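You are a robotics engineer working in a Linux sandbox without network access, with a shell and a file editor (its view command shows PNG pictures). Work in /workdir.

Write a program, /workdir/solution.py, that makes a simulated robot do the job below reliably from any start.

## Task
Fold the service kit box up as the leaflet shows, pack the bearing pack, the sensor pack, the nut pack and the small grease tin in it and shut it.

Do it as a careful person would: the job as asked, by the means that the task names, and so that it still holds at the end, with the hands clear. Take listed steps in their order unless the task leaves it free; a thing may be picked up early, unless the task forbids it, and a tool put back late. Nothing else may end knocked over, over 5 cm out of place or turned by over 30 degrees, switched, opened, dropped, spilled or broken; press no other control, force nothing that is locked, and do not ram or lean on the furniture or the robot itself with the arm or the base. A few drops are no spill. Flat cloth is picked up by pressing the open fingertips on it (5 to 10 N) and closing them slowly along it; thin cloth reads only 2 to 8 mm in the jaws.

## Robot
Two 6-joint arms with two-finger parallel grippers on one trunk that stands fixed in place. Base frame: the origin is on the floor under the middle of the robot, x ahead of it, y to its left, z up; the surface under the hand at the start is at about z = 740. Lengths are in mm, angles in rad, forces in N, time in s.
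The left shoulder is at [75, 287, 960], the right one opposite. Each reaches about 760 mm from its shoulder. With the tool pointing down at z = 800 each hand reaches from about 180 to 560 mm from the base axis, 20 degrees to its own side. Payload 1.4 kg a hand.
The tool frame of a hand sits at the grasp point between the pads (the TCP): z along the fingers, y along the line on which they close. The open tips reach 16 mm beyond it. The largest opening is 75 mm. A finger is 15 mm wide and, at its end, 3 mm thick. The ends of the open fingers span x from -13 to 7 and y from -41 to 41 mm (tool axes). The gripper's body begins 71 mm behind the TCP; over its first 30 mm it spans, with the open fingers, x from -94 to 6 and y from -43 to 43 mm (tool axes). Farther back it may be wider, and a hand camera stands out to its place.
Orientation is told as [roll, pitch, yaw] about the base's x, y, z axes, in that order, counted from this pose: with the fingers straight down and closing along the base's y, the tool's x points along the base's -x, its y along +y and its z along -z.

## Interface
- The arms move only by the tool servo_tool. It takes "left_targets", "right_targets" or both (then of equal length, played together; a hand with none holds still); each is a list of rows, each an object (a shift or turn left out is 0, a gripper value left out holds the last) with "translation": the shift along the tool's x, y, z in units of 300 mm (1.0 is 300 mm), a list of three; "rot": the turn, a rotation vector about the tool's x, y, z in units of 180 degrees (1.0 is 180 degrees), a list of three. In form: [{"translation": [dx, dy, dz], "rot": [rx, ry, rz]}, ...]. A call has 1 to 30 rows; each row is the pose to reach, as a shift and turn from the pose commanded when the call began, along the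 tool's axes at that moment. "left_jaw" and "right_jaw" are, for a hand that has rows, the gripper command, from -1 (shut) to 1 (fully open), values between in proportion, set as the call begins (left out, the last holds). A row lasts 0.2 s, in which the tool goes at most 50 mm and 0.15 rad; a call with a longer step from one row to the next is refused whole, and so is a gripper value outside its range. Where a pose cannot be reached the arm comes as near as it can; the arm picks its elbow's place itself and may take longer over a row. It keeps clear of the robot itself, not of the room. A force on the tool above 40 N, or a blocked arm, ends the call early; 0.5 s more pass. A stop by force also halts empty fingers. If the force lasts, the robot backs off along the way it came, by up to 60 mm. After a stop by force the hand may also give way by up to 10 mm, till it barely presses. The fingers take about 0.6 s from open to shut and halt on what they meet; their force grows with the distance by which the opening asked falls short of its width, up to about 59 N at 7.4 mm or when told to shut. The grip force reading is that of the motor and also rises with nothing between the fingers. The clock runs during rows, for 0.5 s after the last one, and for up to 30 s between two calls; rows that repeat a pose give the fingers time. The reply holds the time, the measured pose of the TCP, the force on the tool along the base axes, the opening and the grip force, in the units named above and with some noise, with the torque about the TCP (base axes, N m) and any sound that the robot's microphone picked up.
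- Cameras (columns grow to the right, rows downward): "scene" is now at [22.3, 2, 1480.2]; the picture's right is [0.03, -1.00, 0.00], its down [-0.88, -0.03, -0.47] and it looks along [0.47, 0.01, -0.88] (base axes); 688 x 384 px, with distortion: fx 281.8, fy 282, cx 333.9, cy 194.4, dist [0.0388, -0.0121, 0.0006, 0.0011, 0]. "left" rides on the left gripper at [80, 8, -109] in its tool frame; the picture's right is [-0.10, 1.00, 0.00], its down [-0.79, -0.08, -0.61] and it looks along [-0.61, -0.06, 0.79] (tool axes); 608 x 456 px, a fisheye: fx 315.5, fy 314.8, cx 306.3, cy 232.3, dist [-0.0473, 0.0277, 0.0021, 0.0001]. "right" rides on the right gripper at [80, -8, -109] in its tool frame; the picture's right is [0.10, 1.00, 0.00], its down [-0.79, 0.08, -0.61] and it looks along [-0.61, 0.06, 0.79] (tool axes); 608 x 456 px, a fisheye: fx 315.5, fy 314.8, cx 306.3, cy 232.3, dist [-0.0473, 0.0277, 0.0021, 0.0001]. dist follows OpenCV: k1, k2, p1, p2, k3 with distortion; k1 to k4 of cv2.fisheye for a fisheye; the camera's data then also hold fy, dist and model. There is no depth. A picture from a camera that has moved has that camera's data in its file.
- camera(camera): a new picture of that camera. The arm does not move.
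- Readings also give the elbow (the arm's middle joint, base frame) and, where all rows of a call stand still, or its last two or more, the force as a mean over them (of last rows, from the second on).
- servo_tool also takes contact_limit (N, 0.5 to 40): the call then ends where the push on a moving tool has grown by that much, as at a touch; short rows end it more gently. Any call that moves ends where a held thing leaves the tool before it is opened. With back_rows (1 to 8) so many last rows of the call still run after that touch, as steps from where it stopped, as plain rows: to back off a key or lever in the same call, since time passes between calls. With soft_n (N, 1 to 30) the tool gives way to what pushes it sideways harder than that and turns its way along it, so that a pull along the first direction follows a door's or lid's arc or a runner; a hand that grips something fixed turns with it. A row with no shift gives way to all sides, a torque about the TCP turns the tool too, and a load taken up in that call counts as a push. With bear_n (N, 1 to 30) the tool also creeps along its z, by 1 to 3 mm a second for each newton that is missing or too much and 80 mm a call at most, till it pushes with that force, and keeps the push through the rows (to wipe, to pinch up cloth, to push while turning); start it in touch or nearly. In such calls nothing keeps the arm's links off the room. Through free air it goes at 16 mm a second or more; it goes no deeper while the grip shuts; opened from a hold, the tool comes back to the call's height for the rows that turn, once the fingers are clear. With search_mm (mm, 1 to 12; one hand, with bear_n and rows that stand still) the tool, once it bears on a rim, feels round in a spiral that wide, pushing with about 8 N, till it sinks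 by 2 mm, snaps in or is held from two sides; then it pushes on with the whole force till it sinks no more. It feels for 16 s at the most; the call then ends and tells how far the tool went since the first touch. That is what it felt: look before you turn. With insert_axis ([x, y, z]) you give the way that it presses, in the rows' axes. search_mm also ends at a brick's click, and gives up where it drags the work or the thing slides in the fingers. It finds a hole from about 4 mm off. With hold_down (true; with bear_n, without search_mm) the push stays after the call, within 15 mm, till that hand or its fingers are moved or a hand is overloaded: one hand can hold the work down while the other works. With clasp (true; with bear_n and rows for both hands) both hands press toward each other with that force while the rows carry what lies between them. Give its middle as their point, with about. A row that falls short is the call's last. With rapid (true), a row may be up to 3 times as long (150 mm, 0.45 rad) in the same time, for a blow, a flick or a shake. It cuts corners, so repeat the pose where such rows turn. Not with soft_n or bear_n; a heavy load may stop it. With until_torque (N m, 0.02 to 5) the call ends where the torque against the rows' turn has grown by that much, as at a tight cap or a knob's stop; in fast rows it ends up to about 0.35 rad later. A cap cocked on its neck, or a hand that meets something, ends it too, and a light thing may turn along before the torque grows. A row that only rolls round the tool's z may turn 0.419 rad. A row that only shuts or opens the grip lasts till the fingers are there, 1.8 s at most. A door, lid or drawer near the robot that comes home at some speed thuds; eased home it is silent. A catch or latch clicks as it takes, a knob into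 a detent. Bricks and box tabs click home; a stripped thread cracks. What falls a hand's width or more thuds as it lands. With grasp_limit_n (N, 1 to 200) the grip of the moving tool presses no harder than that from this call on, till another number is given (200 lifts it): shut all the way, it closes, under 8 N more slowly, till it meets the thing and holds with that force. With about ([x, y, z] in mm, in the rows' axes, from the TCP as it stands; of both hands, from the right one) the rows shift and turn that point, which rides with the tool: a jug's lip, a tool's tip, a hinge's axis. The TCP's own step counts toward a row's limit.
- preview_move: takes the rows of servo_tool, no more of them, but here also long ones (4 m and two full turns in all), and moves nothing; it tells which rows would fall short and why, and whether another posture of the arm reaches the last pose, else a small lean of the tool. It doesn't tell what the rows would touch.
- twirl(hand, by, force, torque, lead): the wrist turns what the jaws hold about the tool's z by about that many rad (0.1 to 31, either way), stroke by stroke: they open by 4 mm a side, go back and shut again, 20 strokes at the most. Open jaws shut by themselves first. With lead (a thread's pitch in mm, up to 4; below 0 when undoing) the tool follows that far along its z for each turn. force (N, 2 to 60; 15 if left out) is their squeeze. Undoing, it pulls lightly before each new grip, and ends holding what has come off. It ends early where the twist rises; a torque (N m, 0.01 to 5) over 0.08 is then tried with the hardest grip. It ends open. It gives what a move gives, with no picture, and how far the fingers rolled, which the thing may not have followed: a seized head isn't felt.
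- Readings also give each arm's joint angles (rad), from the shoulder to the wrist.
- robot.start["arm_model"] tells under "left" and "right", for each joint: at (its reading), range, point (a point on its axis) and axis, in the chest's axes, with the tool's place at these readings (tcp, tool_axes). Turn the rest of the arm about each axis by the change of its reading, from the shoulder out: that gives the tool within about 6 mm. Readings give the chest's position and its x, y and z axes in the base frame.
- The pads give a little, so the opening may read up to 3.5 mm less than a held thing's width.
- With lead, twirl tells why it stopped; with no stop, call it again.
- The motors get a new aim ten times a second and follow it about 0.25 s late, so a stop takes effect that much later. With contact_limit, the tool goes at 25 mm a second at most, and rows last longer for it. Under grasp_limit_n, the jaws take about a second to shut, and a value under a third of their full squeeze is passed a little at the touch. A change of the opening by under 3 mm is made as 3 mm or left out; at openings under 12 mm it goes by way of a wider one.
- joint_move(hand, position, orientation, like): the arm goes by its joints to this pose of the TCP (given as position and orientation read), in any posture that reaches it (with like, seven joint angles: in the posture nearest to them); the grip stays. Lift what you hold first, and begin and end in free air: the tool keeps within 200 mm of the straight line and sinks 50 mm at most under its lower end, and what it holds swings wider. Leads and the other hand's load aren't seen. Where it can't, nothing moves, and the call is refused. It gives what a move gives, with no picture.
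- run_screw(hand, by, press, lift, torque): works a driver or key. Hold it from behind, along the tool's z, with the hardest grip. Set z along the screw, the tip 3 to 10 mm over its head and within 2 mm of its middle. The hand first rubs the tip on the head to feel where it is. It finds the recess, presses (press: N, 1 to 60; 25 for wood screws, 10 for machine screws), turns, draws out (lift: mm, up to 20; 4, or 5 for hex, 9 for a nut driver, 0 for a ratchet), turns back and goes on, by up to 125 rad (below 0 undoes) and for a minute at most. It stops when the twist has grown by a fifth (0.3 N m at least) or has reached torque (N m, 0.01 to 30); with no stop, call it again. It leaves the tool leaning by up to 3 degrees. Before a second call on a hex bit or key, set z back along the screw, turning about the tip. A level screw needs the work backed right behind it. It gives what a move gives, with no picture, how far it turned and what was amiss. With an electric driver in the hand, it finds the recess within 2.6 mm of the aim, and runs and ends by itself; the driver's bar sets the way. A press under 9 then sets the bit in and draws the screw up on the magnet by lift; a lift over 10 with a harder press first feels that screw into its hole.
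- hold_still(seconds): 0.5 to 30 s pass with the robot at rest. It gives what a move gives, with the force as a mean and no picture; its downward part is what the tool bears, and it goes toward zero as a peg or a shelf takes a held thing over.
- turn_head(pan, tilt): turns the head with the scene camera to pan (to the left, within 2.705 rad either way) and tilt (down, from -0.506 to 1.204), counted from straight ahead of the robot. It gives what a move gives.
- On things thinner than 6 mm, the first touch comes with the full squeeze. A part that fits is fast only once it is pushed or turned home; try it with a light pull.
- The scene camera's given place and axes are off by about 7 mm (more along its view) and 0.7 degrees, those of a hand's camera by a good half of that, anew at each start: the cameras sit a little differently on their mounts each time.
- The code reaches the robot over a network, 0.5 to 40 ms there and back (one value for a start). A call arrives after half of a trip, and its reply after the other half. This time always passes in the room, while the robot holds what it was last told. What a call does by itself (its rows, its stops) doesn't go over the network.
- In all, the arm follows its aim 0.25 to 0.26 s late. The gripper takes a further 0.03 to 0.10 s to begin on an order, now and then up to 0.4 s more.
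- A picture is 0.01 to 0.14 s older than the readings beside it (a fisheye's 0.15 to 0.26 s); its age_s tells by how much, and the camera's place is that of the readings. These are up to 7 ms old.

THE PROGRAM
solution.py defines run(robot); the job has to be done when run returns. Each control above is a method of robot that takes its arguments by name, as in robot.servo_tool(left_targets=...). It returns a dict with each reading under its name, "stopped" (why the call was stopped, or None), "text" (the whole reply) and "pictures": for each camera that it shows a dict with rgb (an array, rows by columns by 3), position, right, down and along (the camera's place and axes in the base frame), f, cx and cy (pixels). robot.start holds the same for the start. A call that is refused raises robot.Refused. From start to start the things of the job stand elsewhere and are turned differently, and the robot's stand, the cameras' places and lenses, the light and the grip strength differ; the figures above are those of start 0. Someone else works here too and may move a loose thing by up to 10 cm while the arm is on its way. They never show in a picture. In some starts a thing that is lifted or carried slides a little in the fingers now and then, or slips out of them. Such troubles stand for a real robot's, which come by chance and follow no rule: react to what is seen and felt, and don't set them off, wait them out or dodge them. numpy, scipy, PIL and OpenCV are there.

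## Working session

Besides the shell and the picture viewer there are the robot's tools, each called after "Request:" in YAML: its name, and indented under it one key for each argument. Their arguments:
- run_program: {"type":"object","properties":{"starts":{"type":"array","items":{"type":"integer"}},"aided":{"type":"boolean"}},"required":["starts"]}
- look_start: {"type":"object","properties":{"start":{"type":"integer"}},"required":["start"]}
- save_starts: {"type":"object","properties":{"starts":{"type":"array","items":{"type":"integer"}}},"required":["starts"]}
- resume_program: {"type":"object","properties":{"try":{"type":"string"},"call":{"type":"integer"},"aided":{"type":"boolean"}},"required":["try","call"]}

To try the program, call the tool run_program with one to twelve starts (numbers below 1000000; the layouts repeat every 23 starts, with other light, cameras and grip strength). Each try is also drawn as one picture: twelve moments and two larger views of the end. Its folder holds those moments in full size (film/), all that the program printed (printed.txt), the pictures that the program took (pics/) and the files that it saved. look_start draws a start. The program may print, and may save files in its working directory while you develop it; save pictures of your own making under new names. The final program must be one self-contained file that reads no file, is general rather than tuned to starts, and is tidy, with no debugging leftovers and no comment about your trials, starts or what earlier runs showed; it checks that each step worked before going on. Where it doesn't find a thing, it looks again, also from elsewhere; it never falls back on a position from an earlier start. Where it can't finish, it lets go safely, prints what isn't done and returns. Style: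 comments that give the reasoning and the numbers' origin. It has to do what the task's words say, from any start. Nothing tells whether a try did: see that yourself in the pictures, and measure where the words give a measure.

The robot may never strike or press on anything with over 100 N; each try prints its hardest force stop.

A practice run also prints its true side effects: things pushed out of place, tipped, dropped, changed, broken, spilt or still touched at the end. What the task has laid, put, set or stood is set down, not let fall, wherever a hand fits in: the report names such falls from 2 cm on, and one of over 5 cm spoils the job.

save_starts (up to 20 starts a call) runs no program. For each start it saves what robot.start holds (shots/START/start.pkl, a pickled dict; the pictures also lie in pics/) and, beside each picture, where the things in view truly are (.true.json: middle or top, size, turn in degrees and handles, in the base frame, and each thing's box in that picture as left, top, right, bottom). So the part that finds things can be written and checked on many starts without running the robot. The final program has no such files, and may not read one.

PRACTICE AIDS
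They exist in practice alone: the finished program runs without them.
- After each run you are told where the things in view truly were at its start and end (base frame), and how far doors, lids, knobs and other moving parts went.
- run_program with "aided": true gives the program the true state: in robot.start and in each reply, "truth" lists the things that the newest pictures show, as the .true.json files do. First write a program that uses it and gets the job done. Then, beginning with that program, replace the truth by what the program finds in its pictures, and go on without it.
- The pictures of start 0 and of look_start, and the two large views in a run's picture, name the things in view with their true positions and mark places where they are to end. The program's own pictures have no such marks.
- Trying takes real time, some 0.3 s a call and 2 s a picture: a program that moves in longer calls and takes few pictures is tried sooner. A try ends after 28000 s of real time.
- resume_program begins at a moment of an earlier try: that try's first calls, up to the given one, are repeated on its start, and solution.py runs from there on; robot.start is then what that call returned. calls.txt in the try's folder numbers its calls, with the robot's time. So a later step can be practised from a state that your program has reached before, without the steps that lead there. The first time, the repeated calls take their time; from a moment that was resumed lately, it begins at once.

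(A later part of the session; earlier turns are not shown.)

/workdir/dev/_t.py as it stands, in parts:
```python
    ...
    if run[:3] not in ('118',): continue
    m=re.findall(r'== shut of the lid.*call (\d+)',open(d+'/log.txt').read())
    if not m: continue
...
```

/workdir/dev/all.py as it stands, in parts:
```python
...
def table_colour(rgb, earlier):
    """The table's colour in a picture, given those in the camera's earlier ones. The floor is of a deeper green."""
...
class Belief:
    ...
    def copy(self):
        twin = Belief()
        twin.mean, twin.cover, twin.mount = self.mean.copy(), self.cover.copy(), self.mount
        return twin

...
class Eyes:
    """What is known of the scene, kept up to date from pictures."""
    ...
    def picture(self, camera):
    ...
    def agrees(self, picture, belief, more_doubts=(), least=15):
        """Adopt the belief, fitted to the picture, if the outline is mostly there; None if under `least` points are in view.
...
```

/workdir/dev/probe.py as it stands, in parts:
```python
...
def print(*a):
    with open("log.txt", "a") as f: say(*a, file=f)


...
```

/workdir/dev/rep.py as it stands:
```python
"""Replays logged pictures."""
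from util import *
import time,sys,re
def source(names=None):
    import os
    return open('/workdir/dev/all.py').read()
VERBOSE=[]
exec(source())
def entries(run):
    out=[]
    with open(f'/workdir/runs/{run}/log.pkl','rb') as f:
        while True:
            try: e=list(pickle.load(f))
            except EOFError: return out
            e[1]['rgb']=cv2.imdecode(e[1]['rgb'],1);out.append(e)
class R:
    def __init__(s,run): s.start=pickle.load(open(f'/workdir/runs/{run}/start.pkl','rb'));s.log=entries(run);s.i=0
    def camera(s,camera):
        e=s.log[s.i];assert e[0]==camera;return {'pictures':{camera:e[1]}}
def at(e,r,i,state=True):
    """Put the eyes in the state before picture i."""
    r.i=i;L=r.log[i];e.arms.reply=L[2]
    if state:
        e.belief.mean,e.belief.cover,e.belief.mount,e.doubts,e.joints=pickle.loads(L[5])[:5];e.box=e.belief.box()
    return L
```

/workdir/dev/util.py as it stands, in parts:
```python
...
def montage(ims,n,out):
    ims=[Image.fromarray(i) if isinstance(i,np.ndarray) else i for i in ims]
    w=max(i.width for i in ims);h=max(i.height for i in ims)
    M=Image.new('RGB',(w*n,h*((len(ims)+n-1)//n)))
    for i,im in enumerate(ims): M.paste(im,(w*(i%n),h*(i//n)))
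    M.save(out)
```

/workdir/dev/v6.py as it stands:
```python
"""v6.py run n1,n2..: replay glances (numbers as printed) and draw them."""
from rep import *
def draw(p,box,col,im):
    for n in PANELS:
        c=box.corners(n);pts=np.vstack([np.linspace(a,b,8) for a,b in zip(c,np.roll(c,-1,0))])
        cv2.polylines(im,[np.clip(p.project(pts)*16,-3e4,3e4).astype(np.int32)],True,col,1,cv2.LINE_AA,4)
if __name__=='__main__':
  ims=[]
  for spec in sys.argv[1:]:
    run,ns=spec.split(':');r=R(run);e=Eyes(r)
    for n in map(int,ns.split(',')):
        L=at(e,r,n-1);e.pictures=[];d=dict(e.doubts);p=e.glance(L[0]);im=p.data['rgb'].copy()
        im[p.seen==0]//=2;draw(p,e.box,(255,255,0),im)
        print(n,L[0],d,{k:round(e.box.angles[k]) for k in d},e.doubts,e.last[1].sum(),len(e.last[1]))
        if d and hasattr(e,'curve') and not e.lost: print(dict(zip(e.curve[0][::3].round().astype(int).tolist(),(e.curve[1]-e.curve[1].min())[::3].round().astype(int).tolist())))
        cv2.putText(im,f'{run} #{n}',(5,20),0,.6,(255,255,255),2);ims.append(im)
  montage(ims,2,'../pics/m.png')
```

```bash
cd /workdir/dev && export OMP_NUM_THREADS=1 OPENBLAS_NUM_THREADS=1 && grep -c LOST ../runs/117_*/log.txt | tr '\n' ' ' | sed 's#../runs/117_start##g; s#/log.txt##g'; echo; grep -h LOST ../runs/117_start1{12,19,22}/log.txt | cut -c1-100; cat > _t3.py <<'E'
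from rep import *
from v6 import draw
ims=[]
for spec in sys.argv[1:]:
    run,ns=spec.split(':');r=R(run);e=Eyes(r)
    for n in map(int,ns.split(',')):
        cam=r.log[n-1][0];tc=e.table_colours[cam];del tc[1:]
        for L in r.log[:n-1]:
            if L[0]==cam: tc.append(table_colour(cv2.GaussianBlur(L[1]['rgb'].astype(np.float32),(0,0),.8)+1,tc))
        L=at(e,r,n-1);e.pictures=[];p=e.picture(cam);v=e.agrees(p,e.belief.copy());im=p.data['rgb'].copy()
        im[p.card]=im[p.card]//2+np.uint8((0,0,127));draw(p,e.box,(255,255,0),im)
        print(n,cam,v,e.last[1].sum(),len(e.last[1]),tc[-1].round(),np.median(tc,0).round())
        cv2.putText(im,f'{run} #{n}',(5,20),0,.6,(255,255,255),2);ims.append(im)
montage(ims,2,'../pics/m.png')
E
python3 _t3.py 117_start113:102,104 117_start123:129,131
```

```text
112:4 113:3 114:0 115:0 116:7 117:0 118:0 119:2 120:0 121:0 122:1 123:4 
  #22 r 278s 7/97 LOST d[0. 0. 0.] e[22 7 -4] s+=87?(77)
  #23 l 278s 35/35 LOST d[0. 0. 0.] e[22 7 -4] s+=87?(77)
  #98 r 1307s 11/31 LOST d[0. 0. 0.] e[10 3 1]
  #102 r 1347s 6/26 LOST d[0. 0. 0.] e[10 4 0]
  #38 l 557s 2/48 LOST d[0. 0. 0.] e[3 -1 -0]
  #39 l 576s 0/0 LOST d[0. 0. 0.] e[3 -1 -0]
  #85 l 1325s 1/43 LOST d[0. 0. 0.] e[11 1 0] b=26?(27) l=-0?(-1)
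102 right False 26 41 [101. 173. 136.] [ 92. 156. 123.]
104 right False 27 72 [ 95. 164. 129.] [ 92. 156. 123.]
129 right False 51 83 [ 72. 123.  92.] [ 79. 133. 100.]
131 right False 37 63 [ 83. 140. 105.] [ 79. 134. 101.]
```

View /workdir/pics/m.png

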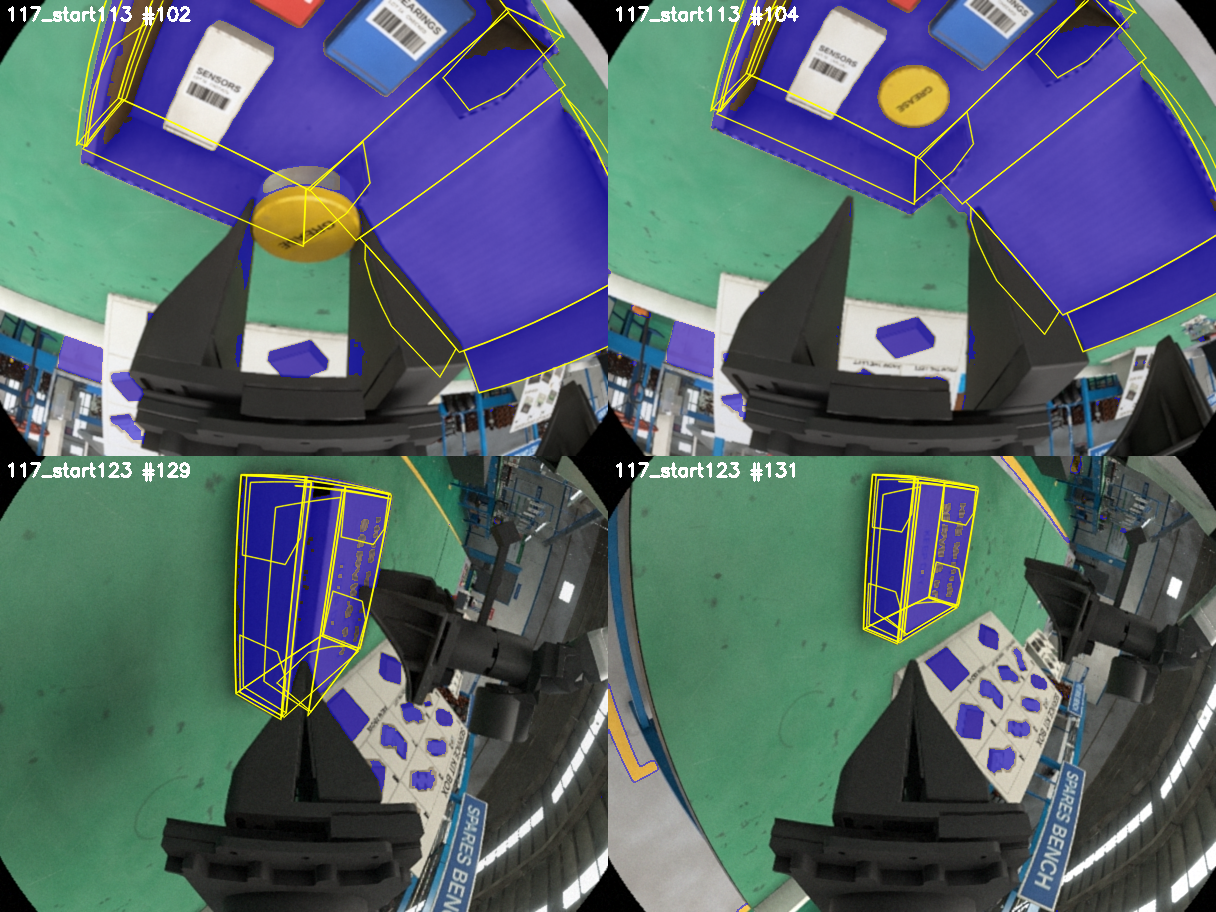

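```bash
cd /workdir; cat src/f2_carry.py; cat dev/mk.sh; cat dev/all.py
```

```text
# ---------------------------------------------------------------- carrying the items

LOWERING = 5                       # so many of put_plan's steps come after the item is over its place
OVER_WALLS = 80                    # 26 mm more than their height, for the arm's sag and an item that tilts in the fingers
ITEM_GRIP = 12                     # N: several times an item's weight, and gentle on a carton
# Two rows of two in the box's frame, the items lengthwise: the fingers find room between the rows and at the walls.
# Each item has its own first choice of a side and a row's y, and they are packed in the task's order, the far ones first.
SLOTS = {"bearing pack": (1, 34), "sensor pack": (1, -22), "nut pack": (-1, 34), "small grease tin": (-1, -22)}
ROW_END = 71                       # the lid's wings come down from 78 mm beside the middle on, if they lean in


def grasps(item):
    """Ways to hold an item by two opposite sides, with their cost: the key in the item's frame, the width between
    the pads, and the turn that the closing pads give to a pack that they meet askew."""
    ways = []
    for yaw in range(0, 360, 30 if item.round else 90):
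        width = item.width if yaw % 180 == 0 else item.length
        # Leaning outward lengthens the reach; at 51 degrees the camera is just above the table.
        for lean in (0, -15, 15, -30, -44, -51) if width < 68 else ():
            R = rz(np.radians(yaw)) @ axes(-UP, (0, 1, 0)) @ ry(np.radians(lean))
            ahead = 7 * sin(abs(lean)) / cos(lean)
            for short in (0, 7, 16)[:1 if lean > -30 else 2 if item.round else 3]:
                tip = rz(np.radians(yaw))[:, 1] * np.sign(lean) * (ahead - short) + UP * (2 + 6 * sin(max(abs(lean), 15)) + 4 * (lean < -50))
                ways += [(abs(lean) / 3 + short + (width - item.width) + 2 * abs(skew), (key_at(np.eye(4), tip, R), width, frame(R=rz(np.radians(skew)))))
                         for skew in ((0, -16, 16) if width < item.length else (0,))]
    return ways


def as_held(pose, grasp, width, skew, lag):
    """The grasp as it has come about: the shutting jaws centre an item across them, but not along their pads."""
    along = np.cross(UP, grasp.pose[:3, 1])
    return grasp.shifted(-along * (turn(pose @ skew, along) @ lag)), width, skew


def way_up(pose):
    """Close to the trunk the hand comes and goes slanting ahead, or its wrist would meet the plate that the arms stand on."""
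    return np.array([np.clip(300 - pose[0, 3], 0, 40) / 75, 0, 1])


def pick_plan(box, pose, grasp, width, skew):
    key, wide = Key(pose @ skew @ grasp.pose), min(width + 24, 75)
    touching = ["table"] + [name for name in PANELS if box.lies_flat(name)]
    steps = [Step(key.shifted(shift), wide, box, touching, exact=not shift.any()) for shift in (75 * way_up(pose), 22 * UP, 0 * UP)]
    return steps + [Step(key, width, box, touching, grip=ITEM_GRIP)]


def put_plan(box, pose, grasp, width, skew, goal):
    """Carry it low, and high only where a wall is to be crossed: what slips out should not fall far."""
    touching = ["table"] + [name for name in PANELS if box.lies_flat(name)]
    way = [blend(pose @ skew, goal, s) for s in np.linspace(0, 1, int(separation(pose, goal)[0] / 35) + 2)]
    near = box.gaps(np.array([(*T[:2, 3], TABLE + 35, 75) for T in way]))[~among(touching)].min(0, initial=1) < 0
    over = np.where(np.convolve(near, (1, 1, 0))[1:-1] > 0, OVER_WALLS, ITEM_HEIGHT + 8)
    yielding = touching + ["back ear+", "back ear-"]

    def step(T, height, press=0, **manner):
        key = Key(frame(height * way_up(T)) @ T @ grasp.pose, (0, 0, -press))
        return Step(key, width, box, touching if height > 10 else yielding, grip=ITEM_GRIP, **manner)

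    steps = [step(T, height, speed=90, spin=45) for T, height in zip(way, over)]
    steps += [step(goal, 0.8 * over[-1], exact=True), step(goal, 6), step(goal, -1, 3, speed=20)]
    steps += [Step(step(goal, height).key, width + 9, box, yielding) for height in (0, 0.8 * over[-1] + 35)]
    return steps


def rakes(item, eyes, hand):
    """Options for drawing an item toward a shoulder, or away from the trunk: the tool's orientation, a way on which
    the item meets nothing, its half length along that, and by how much the fingertips reach beyond its far edge."""
    outward = unit((item.pose[:3, 3] - shoulder(hand)) * (1, 1, 0) if item.pose[0, 3] > 290 else (-1, 0, 0))
    room, options = distance_to(footprint(eyes.box)), []
    for swerve in (0, -25, 25, -50, 50, -75, 75):
        way = -rz(np.radians(swerve)) @ outward
        slant = abs(way @ item.pose[:3, :2]) + 1e-6
        half = item.width / 2 if item.round else min(item.width / 2 / slant[0], item.length / 2 / slant[1])
        later = frame(30 * way) @ item.pose
        rim = apply(later, item.rim(0))
        if min(on_map(image, rim).min() for image in (room, eyes.from_edge, eyes.to_leaflet)) > 3 and free_of(item, later, eyes.items.values(), 3):
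            options += [(40 * (1 + way @ outward) + lean / 6 + cost, (axes(outward * sin(lean) - UP * cos(lean), UP) @ rz(np.radians(roll)), way, half, over))
                        for lean in (15, 30, 45, 55, 62, 68) for roll in range(0, 360, 45) for cost, over in ((0, 15), (15, 8), (60, -6))]
    return options


def rake_plan(box, pose, R, way, half, over):
    """Shut fingers lie on an item's far edge and draw it along. Where they only reach its top, they have to press
    harder to cling. The stroke is such that they would still be 18 mm from its near edge, where it tips, if it stayed."""
    stroke, press = min(over + 2 * half - 18, 45), 3 if over > 0 else 9
    height = np.clip(ITEM_HEIGHT + 2 - over * R[2, 2] / (R[:, 2] @ way - 1e-3), 10, ITEM_HEIGHT + 2)
    key = key_at(np.eye(4), pose[:3, 3] + height * UP - (half + over) * way, R)
    steps = [Step(key.shifted(z * UP), 0, box, exact=z < 20) for z in (70, 12)]
    # The table's friction is 0.6 of what presses on it.
    steps += [Step(key.shifted(way * far).pushing(down * (0.6 * pull * way - UP)), 0, box, ["table"], speed=15)
              for far, down, pull in ((0, press, 0), (stroke, press, 1), (stroke, press, 0), (stroke, 0, 0))]
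    return steps + [Step(key.shifted(way * stroke + 70 * UP), 0, box)]


def free_of(item, pose, others, margin):
    rim = np.column_stack([apply(pose, item.rim(0)), np.zeros(24)])
    return all(other.gaps(rim).min() > margin for other in others if other is not item and other.pose is not None)


def slots(item, eyes, cramped):
    """Places in the box, with their cost: the free slots; if need be, wherever else there is room, or on top of a pack."""
    def free(spots):
        goals = [(cost, eyes.box.base @ frame((*spot, CARD), rz(np.radians(yaw))))
                 for cost, spot in spots for yaw in (range(0, 360, 30) if item.round else (90, 270))]
        return [goal for goal in goals if free_of(item, goal[1], eyes.items.values(), 6)]

    outmost = ROW_END - item.length / 2
    goals = free((cost + 6 * (name != item.name), (side * min(outmost, 43), y + shift)) for name, (side, y) in SLOTS.items()
                 for cost, shift in ((0, 0), (12, 5), (12, -5)))
    if cramped or not goals:
        goals += free((25, (x, y)) for x in np.linspace(-outmost, outmost, 5) for y in (-28, -12, 6, 22, 38))
        goals += [(50, raised(other.pose, ITEM_HEIGHT + 2) @ frame(R=rz(yaw))) for other in eyes.items.values()
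                  for yaw in (0, np.pi) if other.packed and not other.round]
    return goals


def spare_places(item, eyes, room):
    """Places on the table within easy reach, with their cost; `room` maps the distance from where the box will be."""
    goals = []
    for spot in MAP[::5, ::5].reshape(-1, 2):
        reach = min(np.linalg.norm(spot - shoulder(hand)[:2]) for hand in HANDS)
        way = np.linalg.norm(spot - item.pose[:2, 3])
        if 230 < reach < 590 and 40 < way < 450 and min(on_map(image, [spot])[0] for image in (room, eyes.from_edge)) > 20:
            for yaw in np.radians((0, 90)):
                pose = on_table(*spot, yaw)
                rim = apply(pose, item.rim(0))
                margin = min(on_map(room, rim).min() + 15, on_map(eyes.from_edge, rim).min(), on_map(eyes.to_leaflet, rim).min() - 40)
                if margin > 15 and free_of(item, pose, eyes.items.values(), 25):
                    cost = way / 25 + max(reach - 480, 0) / 8 + max(300 - spot[0], 0) / 4 + max(35 - margin, 0) / 2
                    goals += [(cost, pose), (cost, pose @ frame(R=rz(np.pi)))]
    return sorted(goals, key=lambda goal: goal[0])[:60]
# mk.sh [run call] : builds solution.py, with the state of that run at that call for resuming
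cd /workdir; cat src/a_*.py src/b_*.py src/c_*.py src/d_*.py src/e[1-4]_*.py src/f_fold.py src/f2_carry.py src/g_job.py > dev/all.py; cat dev/all.py dev/probe.py dev/exp.py > solution.py
if [ -n "$1" ]; then python3 -c "
import base64,zlib
print('STATE =',base64.b64encode(zlib.compress(open('runs/$1/state_$2.pkl','rb').read())))" >> solution.py; fi
python3 -m pyflakes solution.py 2>/dev/null | head
import re
import time
from collections import Counter, defaultdict
from contextlib import contextmanager, suppress
from functools import partial
from itertools import product

import cv2
import numpy as np
from scipy.spatial.transform import Rotation

HANDS = ("left", "right")
OTHER = {"left": "right", "right": "left"}
TABLE = 740.0                      # height of the table top, from the task
UP = np.array([0.0, 0.0, 1.0])


class Trouble(Exception):
    """A step did not work; it may be tried again."""


class Defeat(Exception):
    """The job cannot be finished."""


# ---------------------------------------------------------------- frames
# Poses are 4 x 4 matrices; lengths are in mm, and angles in the job's steps are in degrees.

def unit(v):
    v = np.asarray(v, float)
    return v / np.linalg.norm(v)


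def rotation(vector):
    return cv2.Rodrigues(np.asarray(vector, float))[0]


def rotvec(R):
    return Rotation.from_matrix(R).as_rotvec()


def rx(a):
    c, s = np.cos(a), np.sin(a)
    return np.array([[1, 0, 0], [0, c, -s], [0, s, c]])


def ry(a):
    c, s = np.cos(a), np.sin(a)
    return np.array([[c, 0, s], [0, 1, 0], [-s, 0, c]])


def rz(a):
    c, s = np.cos(a), np.sin(a)
    return np.array([[c, -s, 0], [s, c, 0], [0, 0, 1]])


def sin(degrees):
    return np.sin(np.radians(degrees))


def cos(degrees):
    return np.cos(np.radians(degrees))


def frame(p=(0, 0, 0), R=None):
    T = np.eye(4)
    T[:3, 3] = p
    if R is not None:
        T[:3, :3] = R
    return T


def inverse(T):
    return frame(-T[:3, :3].T @ T[:3, 3], T[:3, :3].T)


def apply(T, points):
    return np.asarray(points, float) @ T[:3, :3].T + T[:3, 3]


def turn(T, vectors):
    return np.asarray(vectors, float) @ T[:3, :3].T


def separation(A, B):
    """Distance (mm) and angle (rad) between two poses."""
    trace = np.sum(A[:3, :3] * B[:3, :3])
    return np.linalg.norm(A[:3, 3] - B[:3, 3]), np.arccos(np.clip((trace - 1) / 2, -1, 1))


def blend(A, B, s, about=(0, 0, 0)):
    """The pose at the fraction s from A to B; the point `about` of the tool goes straight."""
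    R = A[:3, :3] @ rotation(s * rotvec(A[:3, :3].T @ B[:3, :3]))
    return frame((1 - s) * apply(A, about) + s * apply(B, about) - R @ about, R)


def axes(z, x):
    """The rotation whose z is given and whose x is as near to the given one as can be."""
    z = unit(z)
    x = unit(np.asarray(x, float) - z * np.dot(x, z))
    return np.stack([x, np.cross(z, x), z], 1)


def raised(T, height):
    return frame((0, 0, height)) @ T


def on_table(x, y, yaw):
    return frame((x, y, TABLE), rz(yaw))


# ---------------------------------------------------------------- the arms
# Link lengths and joint ranges are those of robot.start["arm_model"], without its locked third joint.

DOWN = np.diag([-1.0, 1.0, -1.0])
SIGN = {"left": -1.0, "right": 1.0}
Q_LOW = np.array([-2.583, -1.536, 0.5, -1.536, 0.035, -2.059])       # the elbow is kept from stretching
Q_HIGH = np.array([3.019, 2.059, 3.054, 1.536, 3.107, 2.059])
TOOL = np.array([[0.0, 0, 1], [0, 1, 0], [-1, 0, 0]])
TIP = 16.0                         # the fingertips reach this far beyond the TCP


def shoulder(hand):
    return np.array([60, -300 * SIGN[hand], 960.0])


def links(hand, q):
    s = SIGN[hand]
    T1 = frame(shoulder(hand), rz(s * q[0]))
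    T2 = T1 @ frame((20, 0, 0), ry(q[1]))
    T3 = T2 @ frame((0, 0, 264), ry(q[2] - np.pi / 2))
    T4 = T3 @ frame((245, 0, 60), ry(q[3]))
    T5 = T4 @ frame((73.9, 0, 0), rz(-s * (q[4] - np.pi / 2)))
    T6 = T5 @ frame((0, 0, 0), rx(s * q[5]))
    return T1, T2, T3, T4, T5, T6, T6 @ frame((166.4, 0, -44), TOOL)


def forward(hand, q):
    return links(hand, q)[-1]


def joint_room(q):
    return min((q - Q_LOW).min(), (Q_HIGH - q).min())


def solve(hand, T):
    """Joint angles for a tool pose, and the room left to the nearest limit (below 0: out of reach)."""
    s = SIGN[hand]
    R = T[:3, :3]
    w = T[:3, 3] - 166.4 * R[:, 2] - 44 * R[:, 0] - shoulder(hand)
    pan = np.arctan2(w[1], w[0])
    M = rz(-pan) @ R @ TOOL.T
    swing = np.arcsin(np.clip(M[1, 0], -1, 1))
    pitch = np.arctan2(-M[2, 0], M[0, 0])
    roll = np.arctan2(-M[1, 2], M[1, 1])
    r, z = np.hypot(w[0], w[1]) - 20 - 73.9 * np.cos(pitch), w[2] + 73.9 * np.sin(pitch)
    forearm, span = np.hypot(245, 60), np.hypot(r, z)
    bend = np.arccos(np.clip((span ** 2 - 264 ** 2 - forearm ** 2) / (2 * 264 * forearm), -1, 1))
    lift = np.arctan2(r, z) - np.arctan2(forearm * np.sin(bend), 264 + forearm * np.cos(bend))
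    elbow = bend + np.arctan2(60, 245)
    wrist = (pitch - lift - elbow + 1.5 * np.pi) % (2 * np.pi) - np.pi
    q = np.array([s * pan, lift, elbow, wrist, np.pi / 2 - s * swing, s * roll])
    return q, joint_room(q) - max(span - 264 - forearm, 0) / 100


def joint_axes(hand, L):
    s = SIGN[hand]
    return np.array([s * L[0][:3, 2], L[1][:3, 1], L[2][:3, 1], L[3][:3, 1], -s * L[4][:3, 2], s * L[5][:3, 0]])


def joint_torques(hand, q, force, point):
    """Torques (N m) with which the joints exert this force at a point of the tool."""
    L = links(hand, q)
    arms = apply(L[6], point) - np.array([T[:3, 3] for T in L[:6]])
    return np.cross(joint_axes(hand, L), arms) @ force / 1000


def gravity_torques(hand, q):
    """Rough torques of the arm's own weight; only their pattern matters, their scale is fitted."""
    L = links(hand, q)
    A = joint_axes(hand, L)
    torques, moment, total = np.zeros(6), np.zeros(3), 0.0
    for j, centre, mass in ((5, (70, 0, 0), 0.9), (4, (0, 0, 0), 0.0), (3, (40, 0, 0), 0.5),
                            (2, (120, 0, 50), 1.0), (1, (0, 0, 130), 1.2)):
        moment = moment + mass * apply(L[j], centre)
        total += mass
        lever = moment - total * L[j][:3, 3]
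        torques[j] = 9.81e-3 * (A[j, 1] * lever[0] - A[j, 0] * lever[1])
    return torques


def nudge(x):
    """A small motion: mm, and turns as mm at a lever of 200 mm."""
< truncated lines 334-2535 >
...se(before.base) @ item.pose

    def place_for(self, good_places, judge, merit=-np.inf):
        """A place for the box at which `judge` finds a way of more than this merit; None if there is none."""
        eyes, best, tried, patience = self.eyes, None, set(), time.process_time() + 300
        # The arms are cramped nearer than x = 405: the box goes there only to keep off the leaflet.
        for places, nearest in product((good_places, ELSEWHERE), (405, 370, 335)):
            for y, yaw in places:
                x = eyes.inside_edge(nearest, y, 100)
                if (best is None or merit < 2 * ENOUGH) and (x, y, yaw) not in tried and time.process_time() < patience:
                    tried.add((x, y, yaw))
                    goal = on_table(x, y, np.radians(yaw))
                    with eyes.without(*eyes.items.values()):
                        choice = eyes.spares_leaflet(way_to(eyes.box, goal)) and judge(eyes.box.but(base=goal), merit)
                    if choice:
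                        merit, best = choice[0], goal
        return best

    def move_box(self, goal):
        eyes = self.eyes
        taken = np.any([footprint(box) for box in way_to(eyes.box, goal)], 0)
        if not self.locked:
            # The flat front's corners, 203 mm from the floor's middle, will swing about all the places in FRONT.
            taken |= np.hypot(MAP[..., 0] - goal[0, 3], np.minimum(MAP[..., 1] - FRONT[0][0], 0)) < 203
        room = distance_to(taken) - 20
        for item in eyes.items.values():
            if item.pose is None:
                self.find_item(item)
        for item in sorted(eyes.items.values(), key=lambda item: item.pose[1, 3]):
            while not item.packed and on_map(room, apply(item.pose, item.rim(0))).min() < -8:
                if not self.put_aside(item, room):
                    break          # the room is generous, and with the box elsewhere the item may be easier to reach
        for _ in range(4):
            drag = Drag(goal)
            choice = self.assign(drag, eyes.box)
            if choice is None:
                raise Defeat("the box cannot be moved to where the arms reach it")
            self.carry_out(drag, *choice)
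            shift, angle = separation(goal, eyes.box.base)
            if shift < 12 and angle < 0.08:
                return

    def advance(self, works):
        """Do the one of these works that suits best as the box lies, or else move the box for the first."""
        box, placing = self.eyes.box, f"placing for the {works[0]}"
        choices = [(self.assign(work, box), work) for work in works]
        choice, work = max(choices, key=lambda entry: entry[0][0] if entry[0] else -np.inf)
        merit = choice[0] if choice else -np.inf
        if max(box.angles[side] for side in SIDES) < 55:
            # As yet there is no wall to drag it by. Its near side is best reached well inside the table's edge.
            if merit < 4 * self.attempts[str(work)] and self.attempts["slide of the box"] < 10:
                slide = Slide(on_table(self.eyes.inside_edge(420, 160, 205), 160, 0 if box.base[0, 0] > 0 else np.pi))
                stroke = self.assign(slide, box)
                if stroke is not None:
                    return self.carry_out(slide, *stroke)
        elif merit < ENOUGH * max(2 * self.attempts[str(work)] - 1, 1) and self.attempts[placing] < (4 if choice else 8):
            # The oftener a work has failed, the more is a better place worth the move.
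            place = self.place_for(works[0].places, partial(self.assign, works[0]), merit + ENOUGH)
            if place is not None:
                self.attempts[placing] += 1
                return self.move_box(place)
        if choice is None:
            raise Defeat(f"the arms have no way to do the {works[0]}")
        self.carry_out(work, *choice)

    def folds_left(self):
        """The works that may come next, by the leaflet's steps and the angles that the creases have kept."""
        angle = self.eyes.box.angles

        def upright(name, least, places):
            # At 17 degrees an edge is well enough off the table for a finger to push it; 12 may do.
            if angle[name] < (17 if self.attempts[str(Pinch(name))] < 2 else 12):
                return [Pinch(name, places)]
            return [] if angle[name] >= least else [Sweep(name, places)]

        def ear(name, places):
            return [Twist(name, places)] * int(angle[name] < 70)

        def wing(name, places):
            # A wing that leans out by 12 degrees lands on its side wall; most come to within 5.
            return upright(name, 85 if self.attempts[str(Sweep(name))] < 3 else 81, places)

        if not self.locked:
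            # The ears of a side that leans out by 15 degrees stand so high that the inner wall jams on them.
            sides = [work for end in "+-" if max(angle["front ear" + end], angle["back ear" + end]) < 30
                     for work in upright("side" + end, 77, FAR_SIDE)]
            # The inner wall's edge is got off the table before the front ears stand in the gripper's way. A finger needs
            # it 8 degrees up, and from 30 on it buckles. So small an angle may be read 10 degrees too high, or 4 too low.
            seen = angle["front"] + angle["top"] + angle["inner"]
            risen, least = np.clip(self.risen, seen - 10, seen + 4), 8 if max(angle["front ear+"], angle["front ear-"]) > 30 else 15
            edge = [Pinch("top", FAR_SIDE, risen)] * int(risen < least)
            ears = ear("back ear+", FAR_SIDE) + (edge or ear("front ear-", FAR_SIDE) + ear("front ear+", FRONT)) + ear("back ear-", FRONT)
            raising = Hoist if seen > (42 if self.attempts[str(Sweep("front"))] == 0 else 33) else Sweep
            return sides or ears or [Roll("inner wall", FRONT) if angle["front"] > 27 else raising("front", FRONT)]
        if not self.seated:
            return [Seat("inner wall", FRONT)]
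        # Once items lie on the floor, it can hardly be held down for more folding.
        if angle["flap"] > 55 or any(item.packed for item in self.eyes.items.values()):
            return []
        if angle["back"] > 13:
            return [Bend("flap", LID)]
        # The wings and the flap can only be got off the table while the lid still lies on it.
        edges = wing("wing-", NEAR_WING) + upright("flap", 13, LID) + wing("wing+", FAR_WING)
        return edges or ear("back ear+", FAR_SIDE) + ear("back ear-", FRONT) or [Lift("back", BACK)]

    def choose_carry(self, item, pose, goals, box, merit=-np.inf):
        """The best way to move an item from a pose to one of the goals: merit, hand, grasp and goal; None if none has this merit."""
        space, best = self.space, None
        options = self.varied(grasps(item), self.attempts[f"carrying of the {item.name}"] > 2)
        with self.eyes.without(item):
            picks = [(space.ease(hand, pick_plan(box, pose, *grasp)), cost, hand, grasp) for hand in HANDS for cost, grasp in options]
            tried = Counter()
            for ease, cost, hand, grasp in sorted((pick for pick in picks if pick[0] is not None), key=lambda pick: pick[1] - pick[0]):
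                # Grasps of the same lean and width lead to the same poses at the goals: two of each kind are enough.
                kind = hand, round(grasp[0].pose[2, 0], 2), grasp[1]
                tried[kind] += 1
                if ease - cost > merit and tried[kind] <= 2:
                    put = space.choose(hand, [(extra + cost, (goal,)) for extra, goal in goals], partial(put_plan, box, pose, *grasp), None, merit)
                    if put is not None:
                        merit = min(put[2], ease - cost)
                        best = merit, hand, grasp, put[1][0]
        return best

    def sight(self, item, hand, plan):
        """Go to where a plan for an item's pose begins and look from there; True if the plan still holds."""
        before, steps = item.pose, plan(item.pose)
        self.space.make_room(hand, steps)
        self.space.travel(hand, steps[0].key.pose, steps[0].opening)
        self.follow(item, hand)
        item.pose = item.turned_like(before)
        shift, angle = separation(before, item.pose)
        return (shift < 25 and angle < 0.35 and np.allclose(self.arms.key[hand].pose, steps[0].key.pose, atol=5)
                and all(self.arms.joints_for(hand, step.key.pose)[1] > 0.01 for step in plan(item.pose)))

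    def follow(self, item, hand):
        if not self.eyes.find_items(self.eyes.glance(hand), [item], 150):
            self.find_item(item)

    def carry(self, item, goals):
        """Try to take an item to the best of these places; False if none is within reach as it lies."""
        space, eyes, arms = self.space, self.eyes, self.arms
        choice = self.choose_carry(item, item.pose, goals, eyes.box)
        if choice is None:
            return False
        self.count(f"carrying of the {item.name}", 10)
        _, hand, grasp, goal = choice
        print(f"== carry {item.name}: {hand} z {grasp[0].pose[:3, 2].round(2)} {item.pose[:2, 3]} -> {goal[:3, 3]} call {self.robot.n}")  # DEV
        planned_for = eyes.box.base
        try:
            if not self.sight(item, hand, lambda pose: pick_plan(eyes.box, pose, *grasp) + put_plan(eyes.box, pose, *grasp, goal)):
                return True
            arms.carrying = space.perform(hand, pick_plan(eyes.box, item.pose, *grasp))
            eyes.note("grasp", hand)  # DEV
            grasp = as_held(item.pose, *grasp, arms.lag(hand))
            if not arms.carrying or abs(arms.opening(hand) - grasp[1]) > 7 or not space.perform(hand, put_plan(eyes.box, item.pose, *grasp, goal)[:-LOWERING]):
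                raise Trouble("it is not held")
            if goal[2, 3] > TABLE and space.finds_box(hand, planned_for):
                goal = eyes.box.base @ inverse(planned_for) @ goal
            elif goal[2, 3] > TABLE:
                # The box has been moved meanwhile: the item goes back, at its present height, to where it lay.
                arms.move(**{hand: Key(raised(item.pose @ grasp[0].pose, OVER_WALLS))})
                goal = item.pose
            if not space.perform(hand, put_plan(eyes.box, item.pose, *grasp, goal)[-LOWERING:]):
                raise Trouble("it is not set down")
            item.pose = goal
        except Trouble as trouble:
            print(f"{item.name}: {trouble}")
            space.withdraw(hand, 90)
        arms.carrying = False
        self.follow(item, hand)
        return True

    def rake(self, item):
        """Try to draw an item along that cannot be grasped where it lies; False if it is out of reach even so."""
        space, eyes = self.space, self.eyes
        options = {hand: self.varied(rakes(item, eyes, hand), self.attempts[f"fetching of the {item.name}"] > 4) for hand in HANDS}
        plan = partial(rake_plan, eyes.box, item.pose)
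        with eyes.without(item):
            choices = [(space.choose(hand, options[hand], plan), hand) for hand in HANDS]
        choice, hand = max(choices, key=lambda entry: entry[0][2] if entry[0] else -np.inf)
        if choice is None:
            return False
        self.count(f"fetching of the {item.name}", 14)
        print(f"== rake {item.name}: {hand} {choice[2]:.0f} {choice[1][0].T[[0, 2]].round(2).tolist()} {item.pose[:2, 3]} by {choice[1][1]} over {choice[1][3]} call {self.robot.n}")  # DEV
        if self.sight(item, hand, lambda pose: rake_plan(eyes.box, pose, *choice[1])):
            space.perform(hand, rake_plan(eyes.box, item.pose, *choice[1]))
            self.follow(item, hand)
        return True

    def put_aside(self, item, room):
        return self.carry(item, spare_places(item, self.eyes, room)) or self.rake(item)

    def pack(self, item):
        eyes, pose = self.eyes, item.pose
        if pose is None:
            return self.find_item(item)
        goals = slots(item, eyes, self.attempts[item.name] >= 2)
        if self.carry(item, goals):
            return

        def judge(box, merit):
            return self.choose_carry(item, pose, [(cost, box.base @ inverse(eyes.box.base) @ goal) for cost, goal in goals], box, merit)

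        # A grasp that reaches beyond 560 mm is too slanted for the box, and the item is brought nearer. Else the box is.
        near = min(np.linalg.norm((pose[:3, 3] - shoulder(hand))[:2]) for hand in HANDS) < 560
        self.attempts[item.name] += near
        place = self.place_for(PACKING, judge) if near and self.attempts[item.name] < 5 else None
        if place is not None:
            self.move_box(place)
        elif not self.put_aside(item, distance_to(footprint(eyes.box)) - 40):
            # Something else may have been taken for it.
            self.count(f"reaching for the {item.name}", 3)
            self.find_item(item)

    def is_shut(self):
        angle = self.eyes.box.angles
        # Only its flap, jammed inside the front wall, keeps the lid down: without that it springs back by 60 degrees.
        return angle["back"] > 80 and angle["back"] + angle["lid"] > 174

    def next_step(self):
        """Do the next thing that the scene calls for; False when there is none left."""
        loose = [self.eyes.items[name] for name in SLOTS if not self.eyes.items[name].packed]
        if not self.surveyed:
            self.find_blank()
        elif self.eyes.lost:
            self.count("finding of the box", 6)
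            self.inspect(HANDS[self.attempts["finding of the box"] % 2])
        elif self.is_shut() and not loose:
            self.clear_view()
            return False
        elif self.folds_left():
            self.advance(self.folds_left())
        elif loose:
            self.pack(loose[0])
        else:
            self.advance([Shut("lid", LID)])
        return True

    def let_go(self):
        for hand in HANDS:
            with suppress(Trouble):
                self.space.withdraw(hand)
        self.arms.carrying = False

    def undone(self):
        tasks = ["folding the box"] * (not self.locked or bool(self.folds_left()))
        tasks += [f"packing the {name}" for name, item in self.eyes.items.items() if not item.packed]
        return tasks + ["shutting the lid"] * (not self.is_shut())

    def run(self):
        while True:
            try:
                if not self.next_step():
                    return
            except Trouble as trouble:
                # Trouble between two works, on an arm's way: both hands back off before the next try.
                print(trouble)
                self.count("moving of the arms", 15)
                self.let_go()


def run(robot):
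    job = Job(robot)
    try:
        job.run()
        print("The box is folded, packed and shut.")
    except Defeat as defeat:
        job.let_go()
        with suppress(Trouble):
            job.clear_view()
        print(f"Stopped, as {defeat}. Not done: {', '.join(job.undone()) or 'parking the arms'}.")
```

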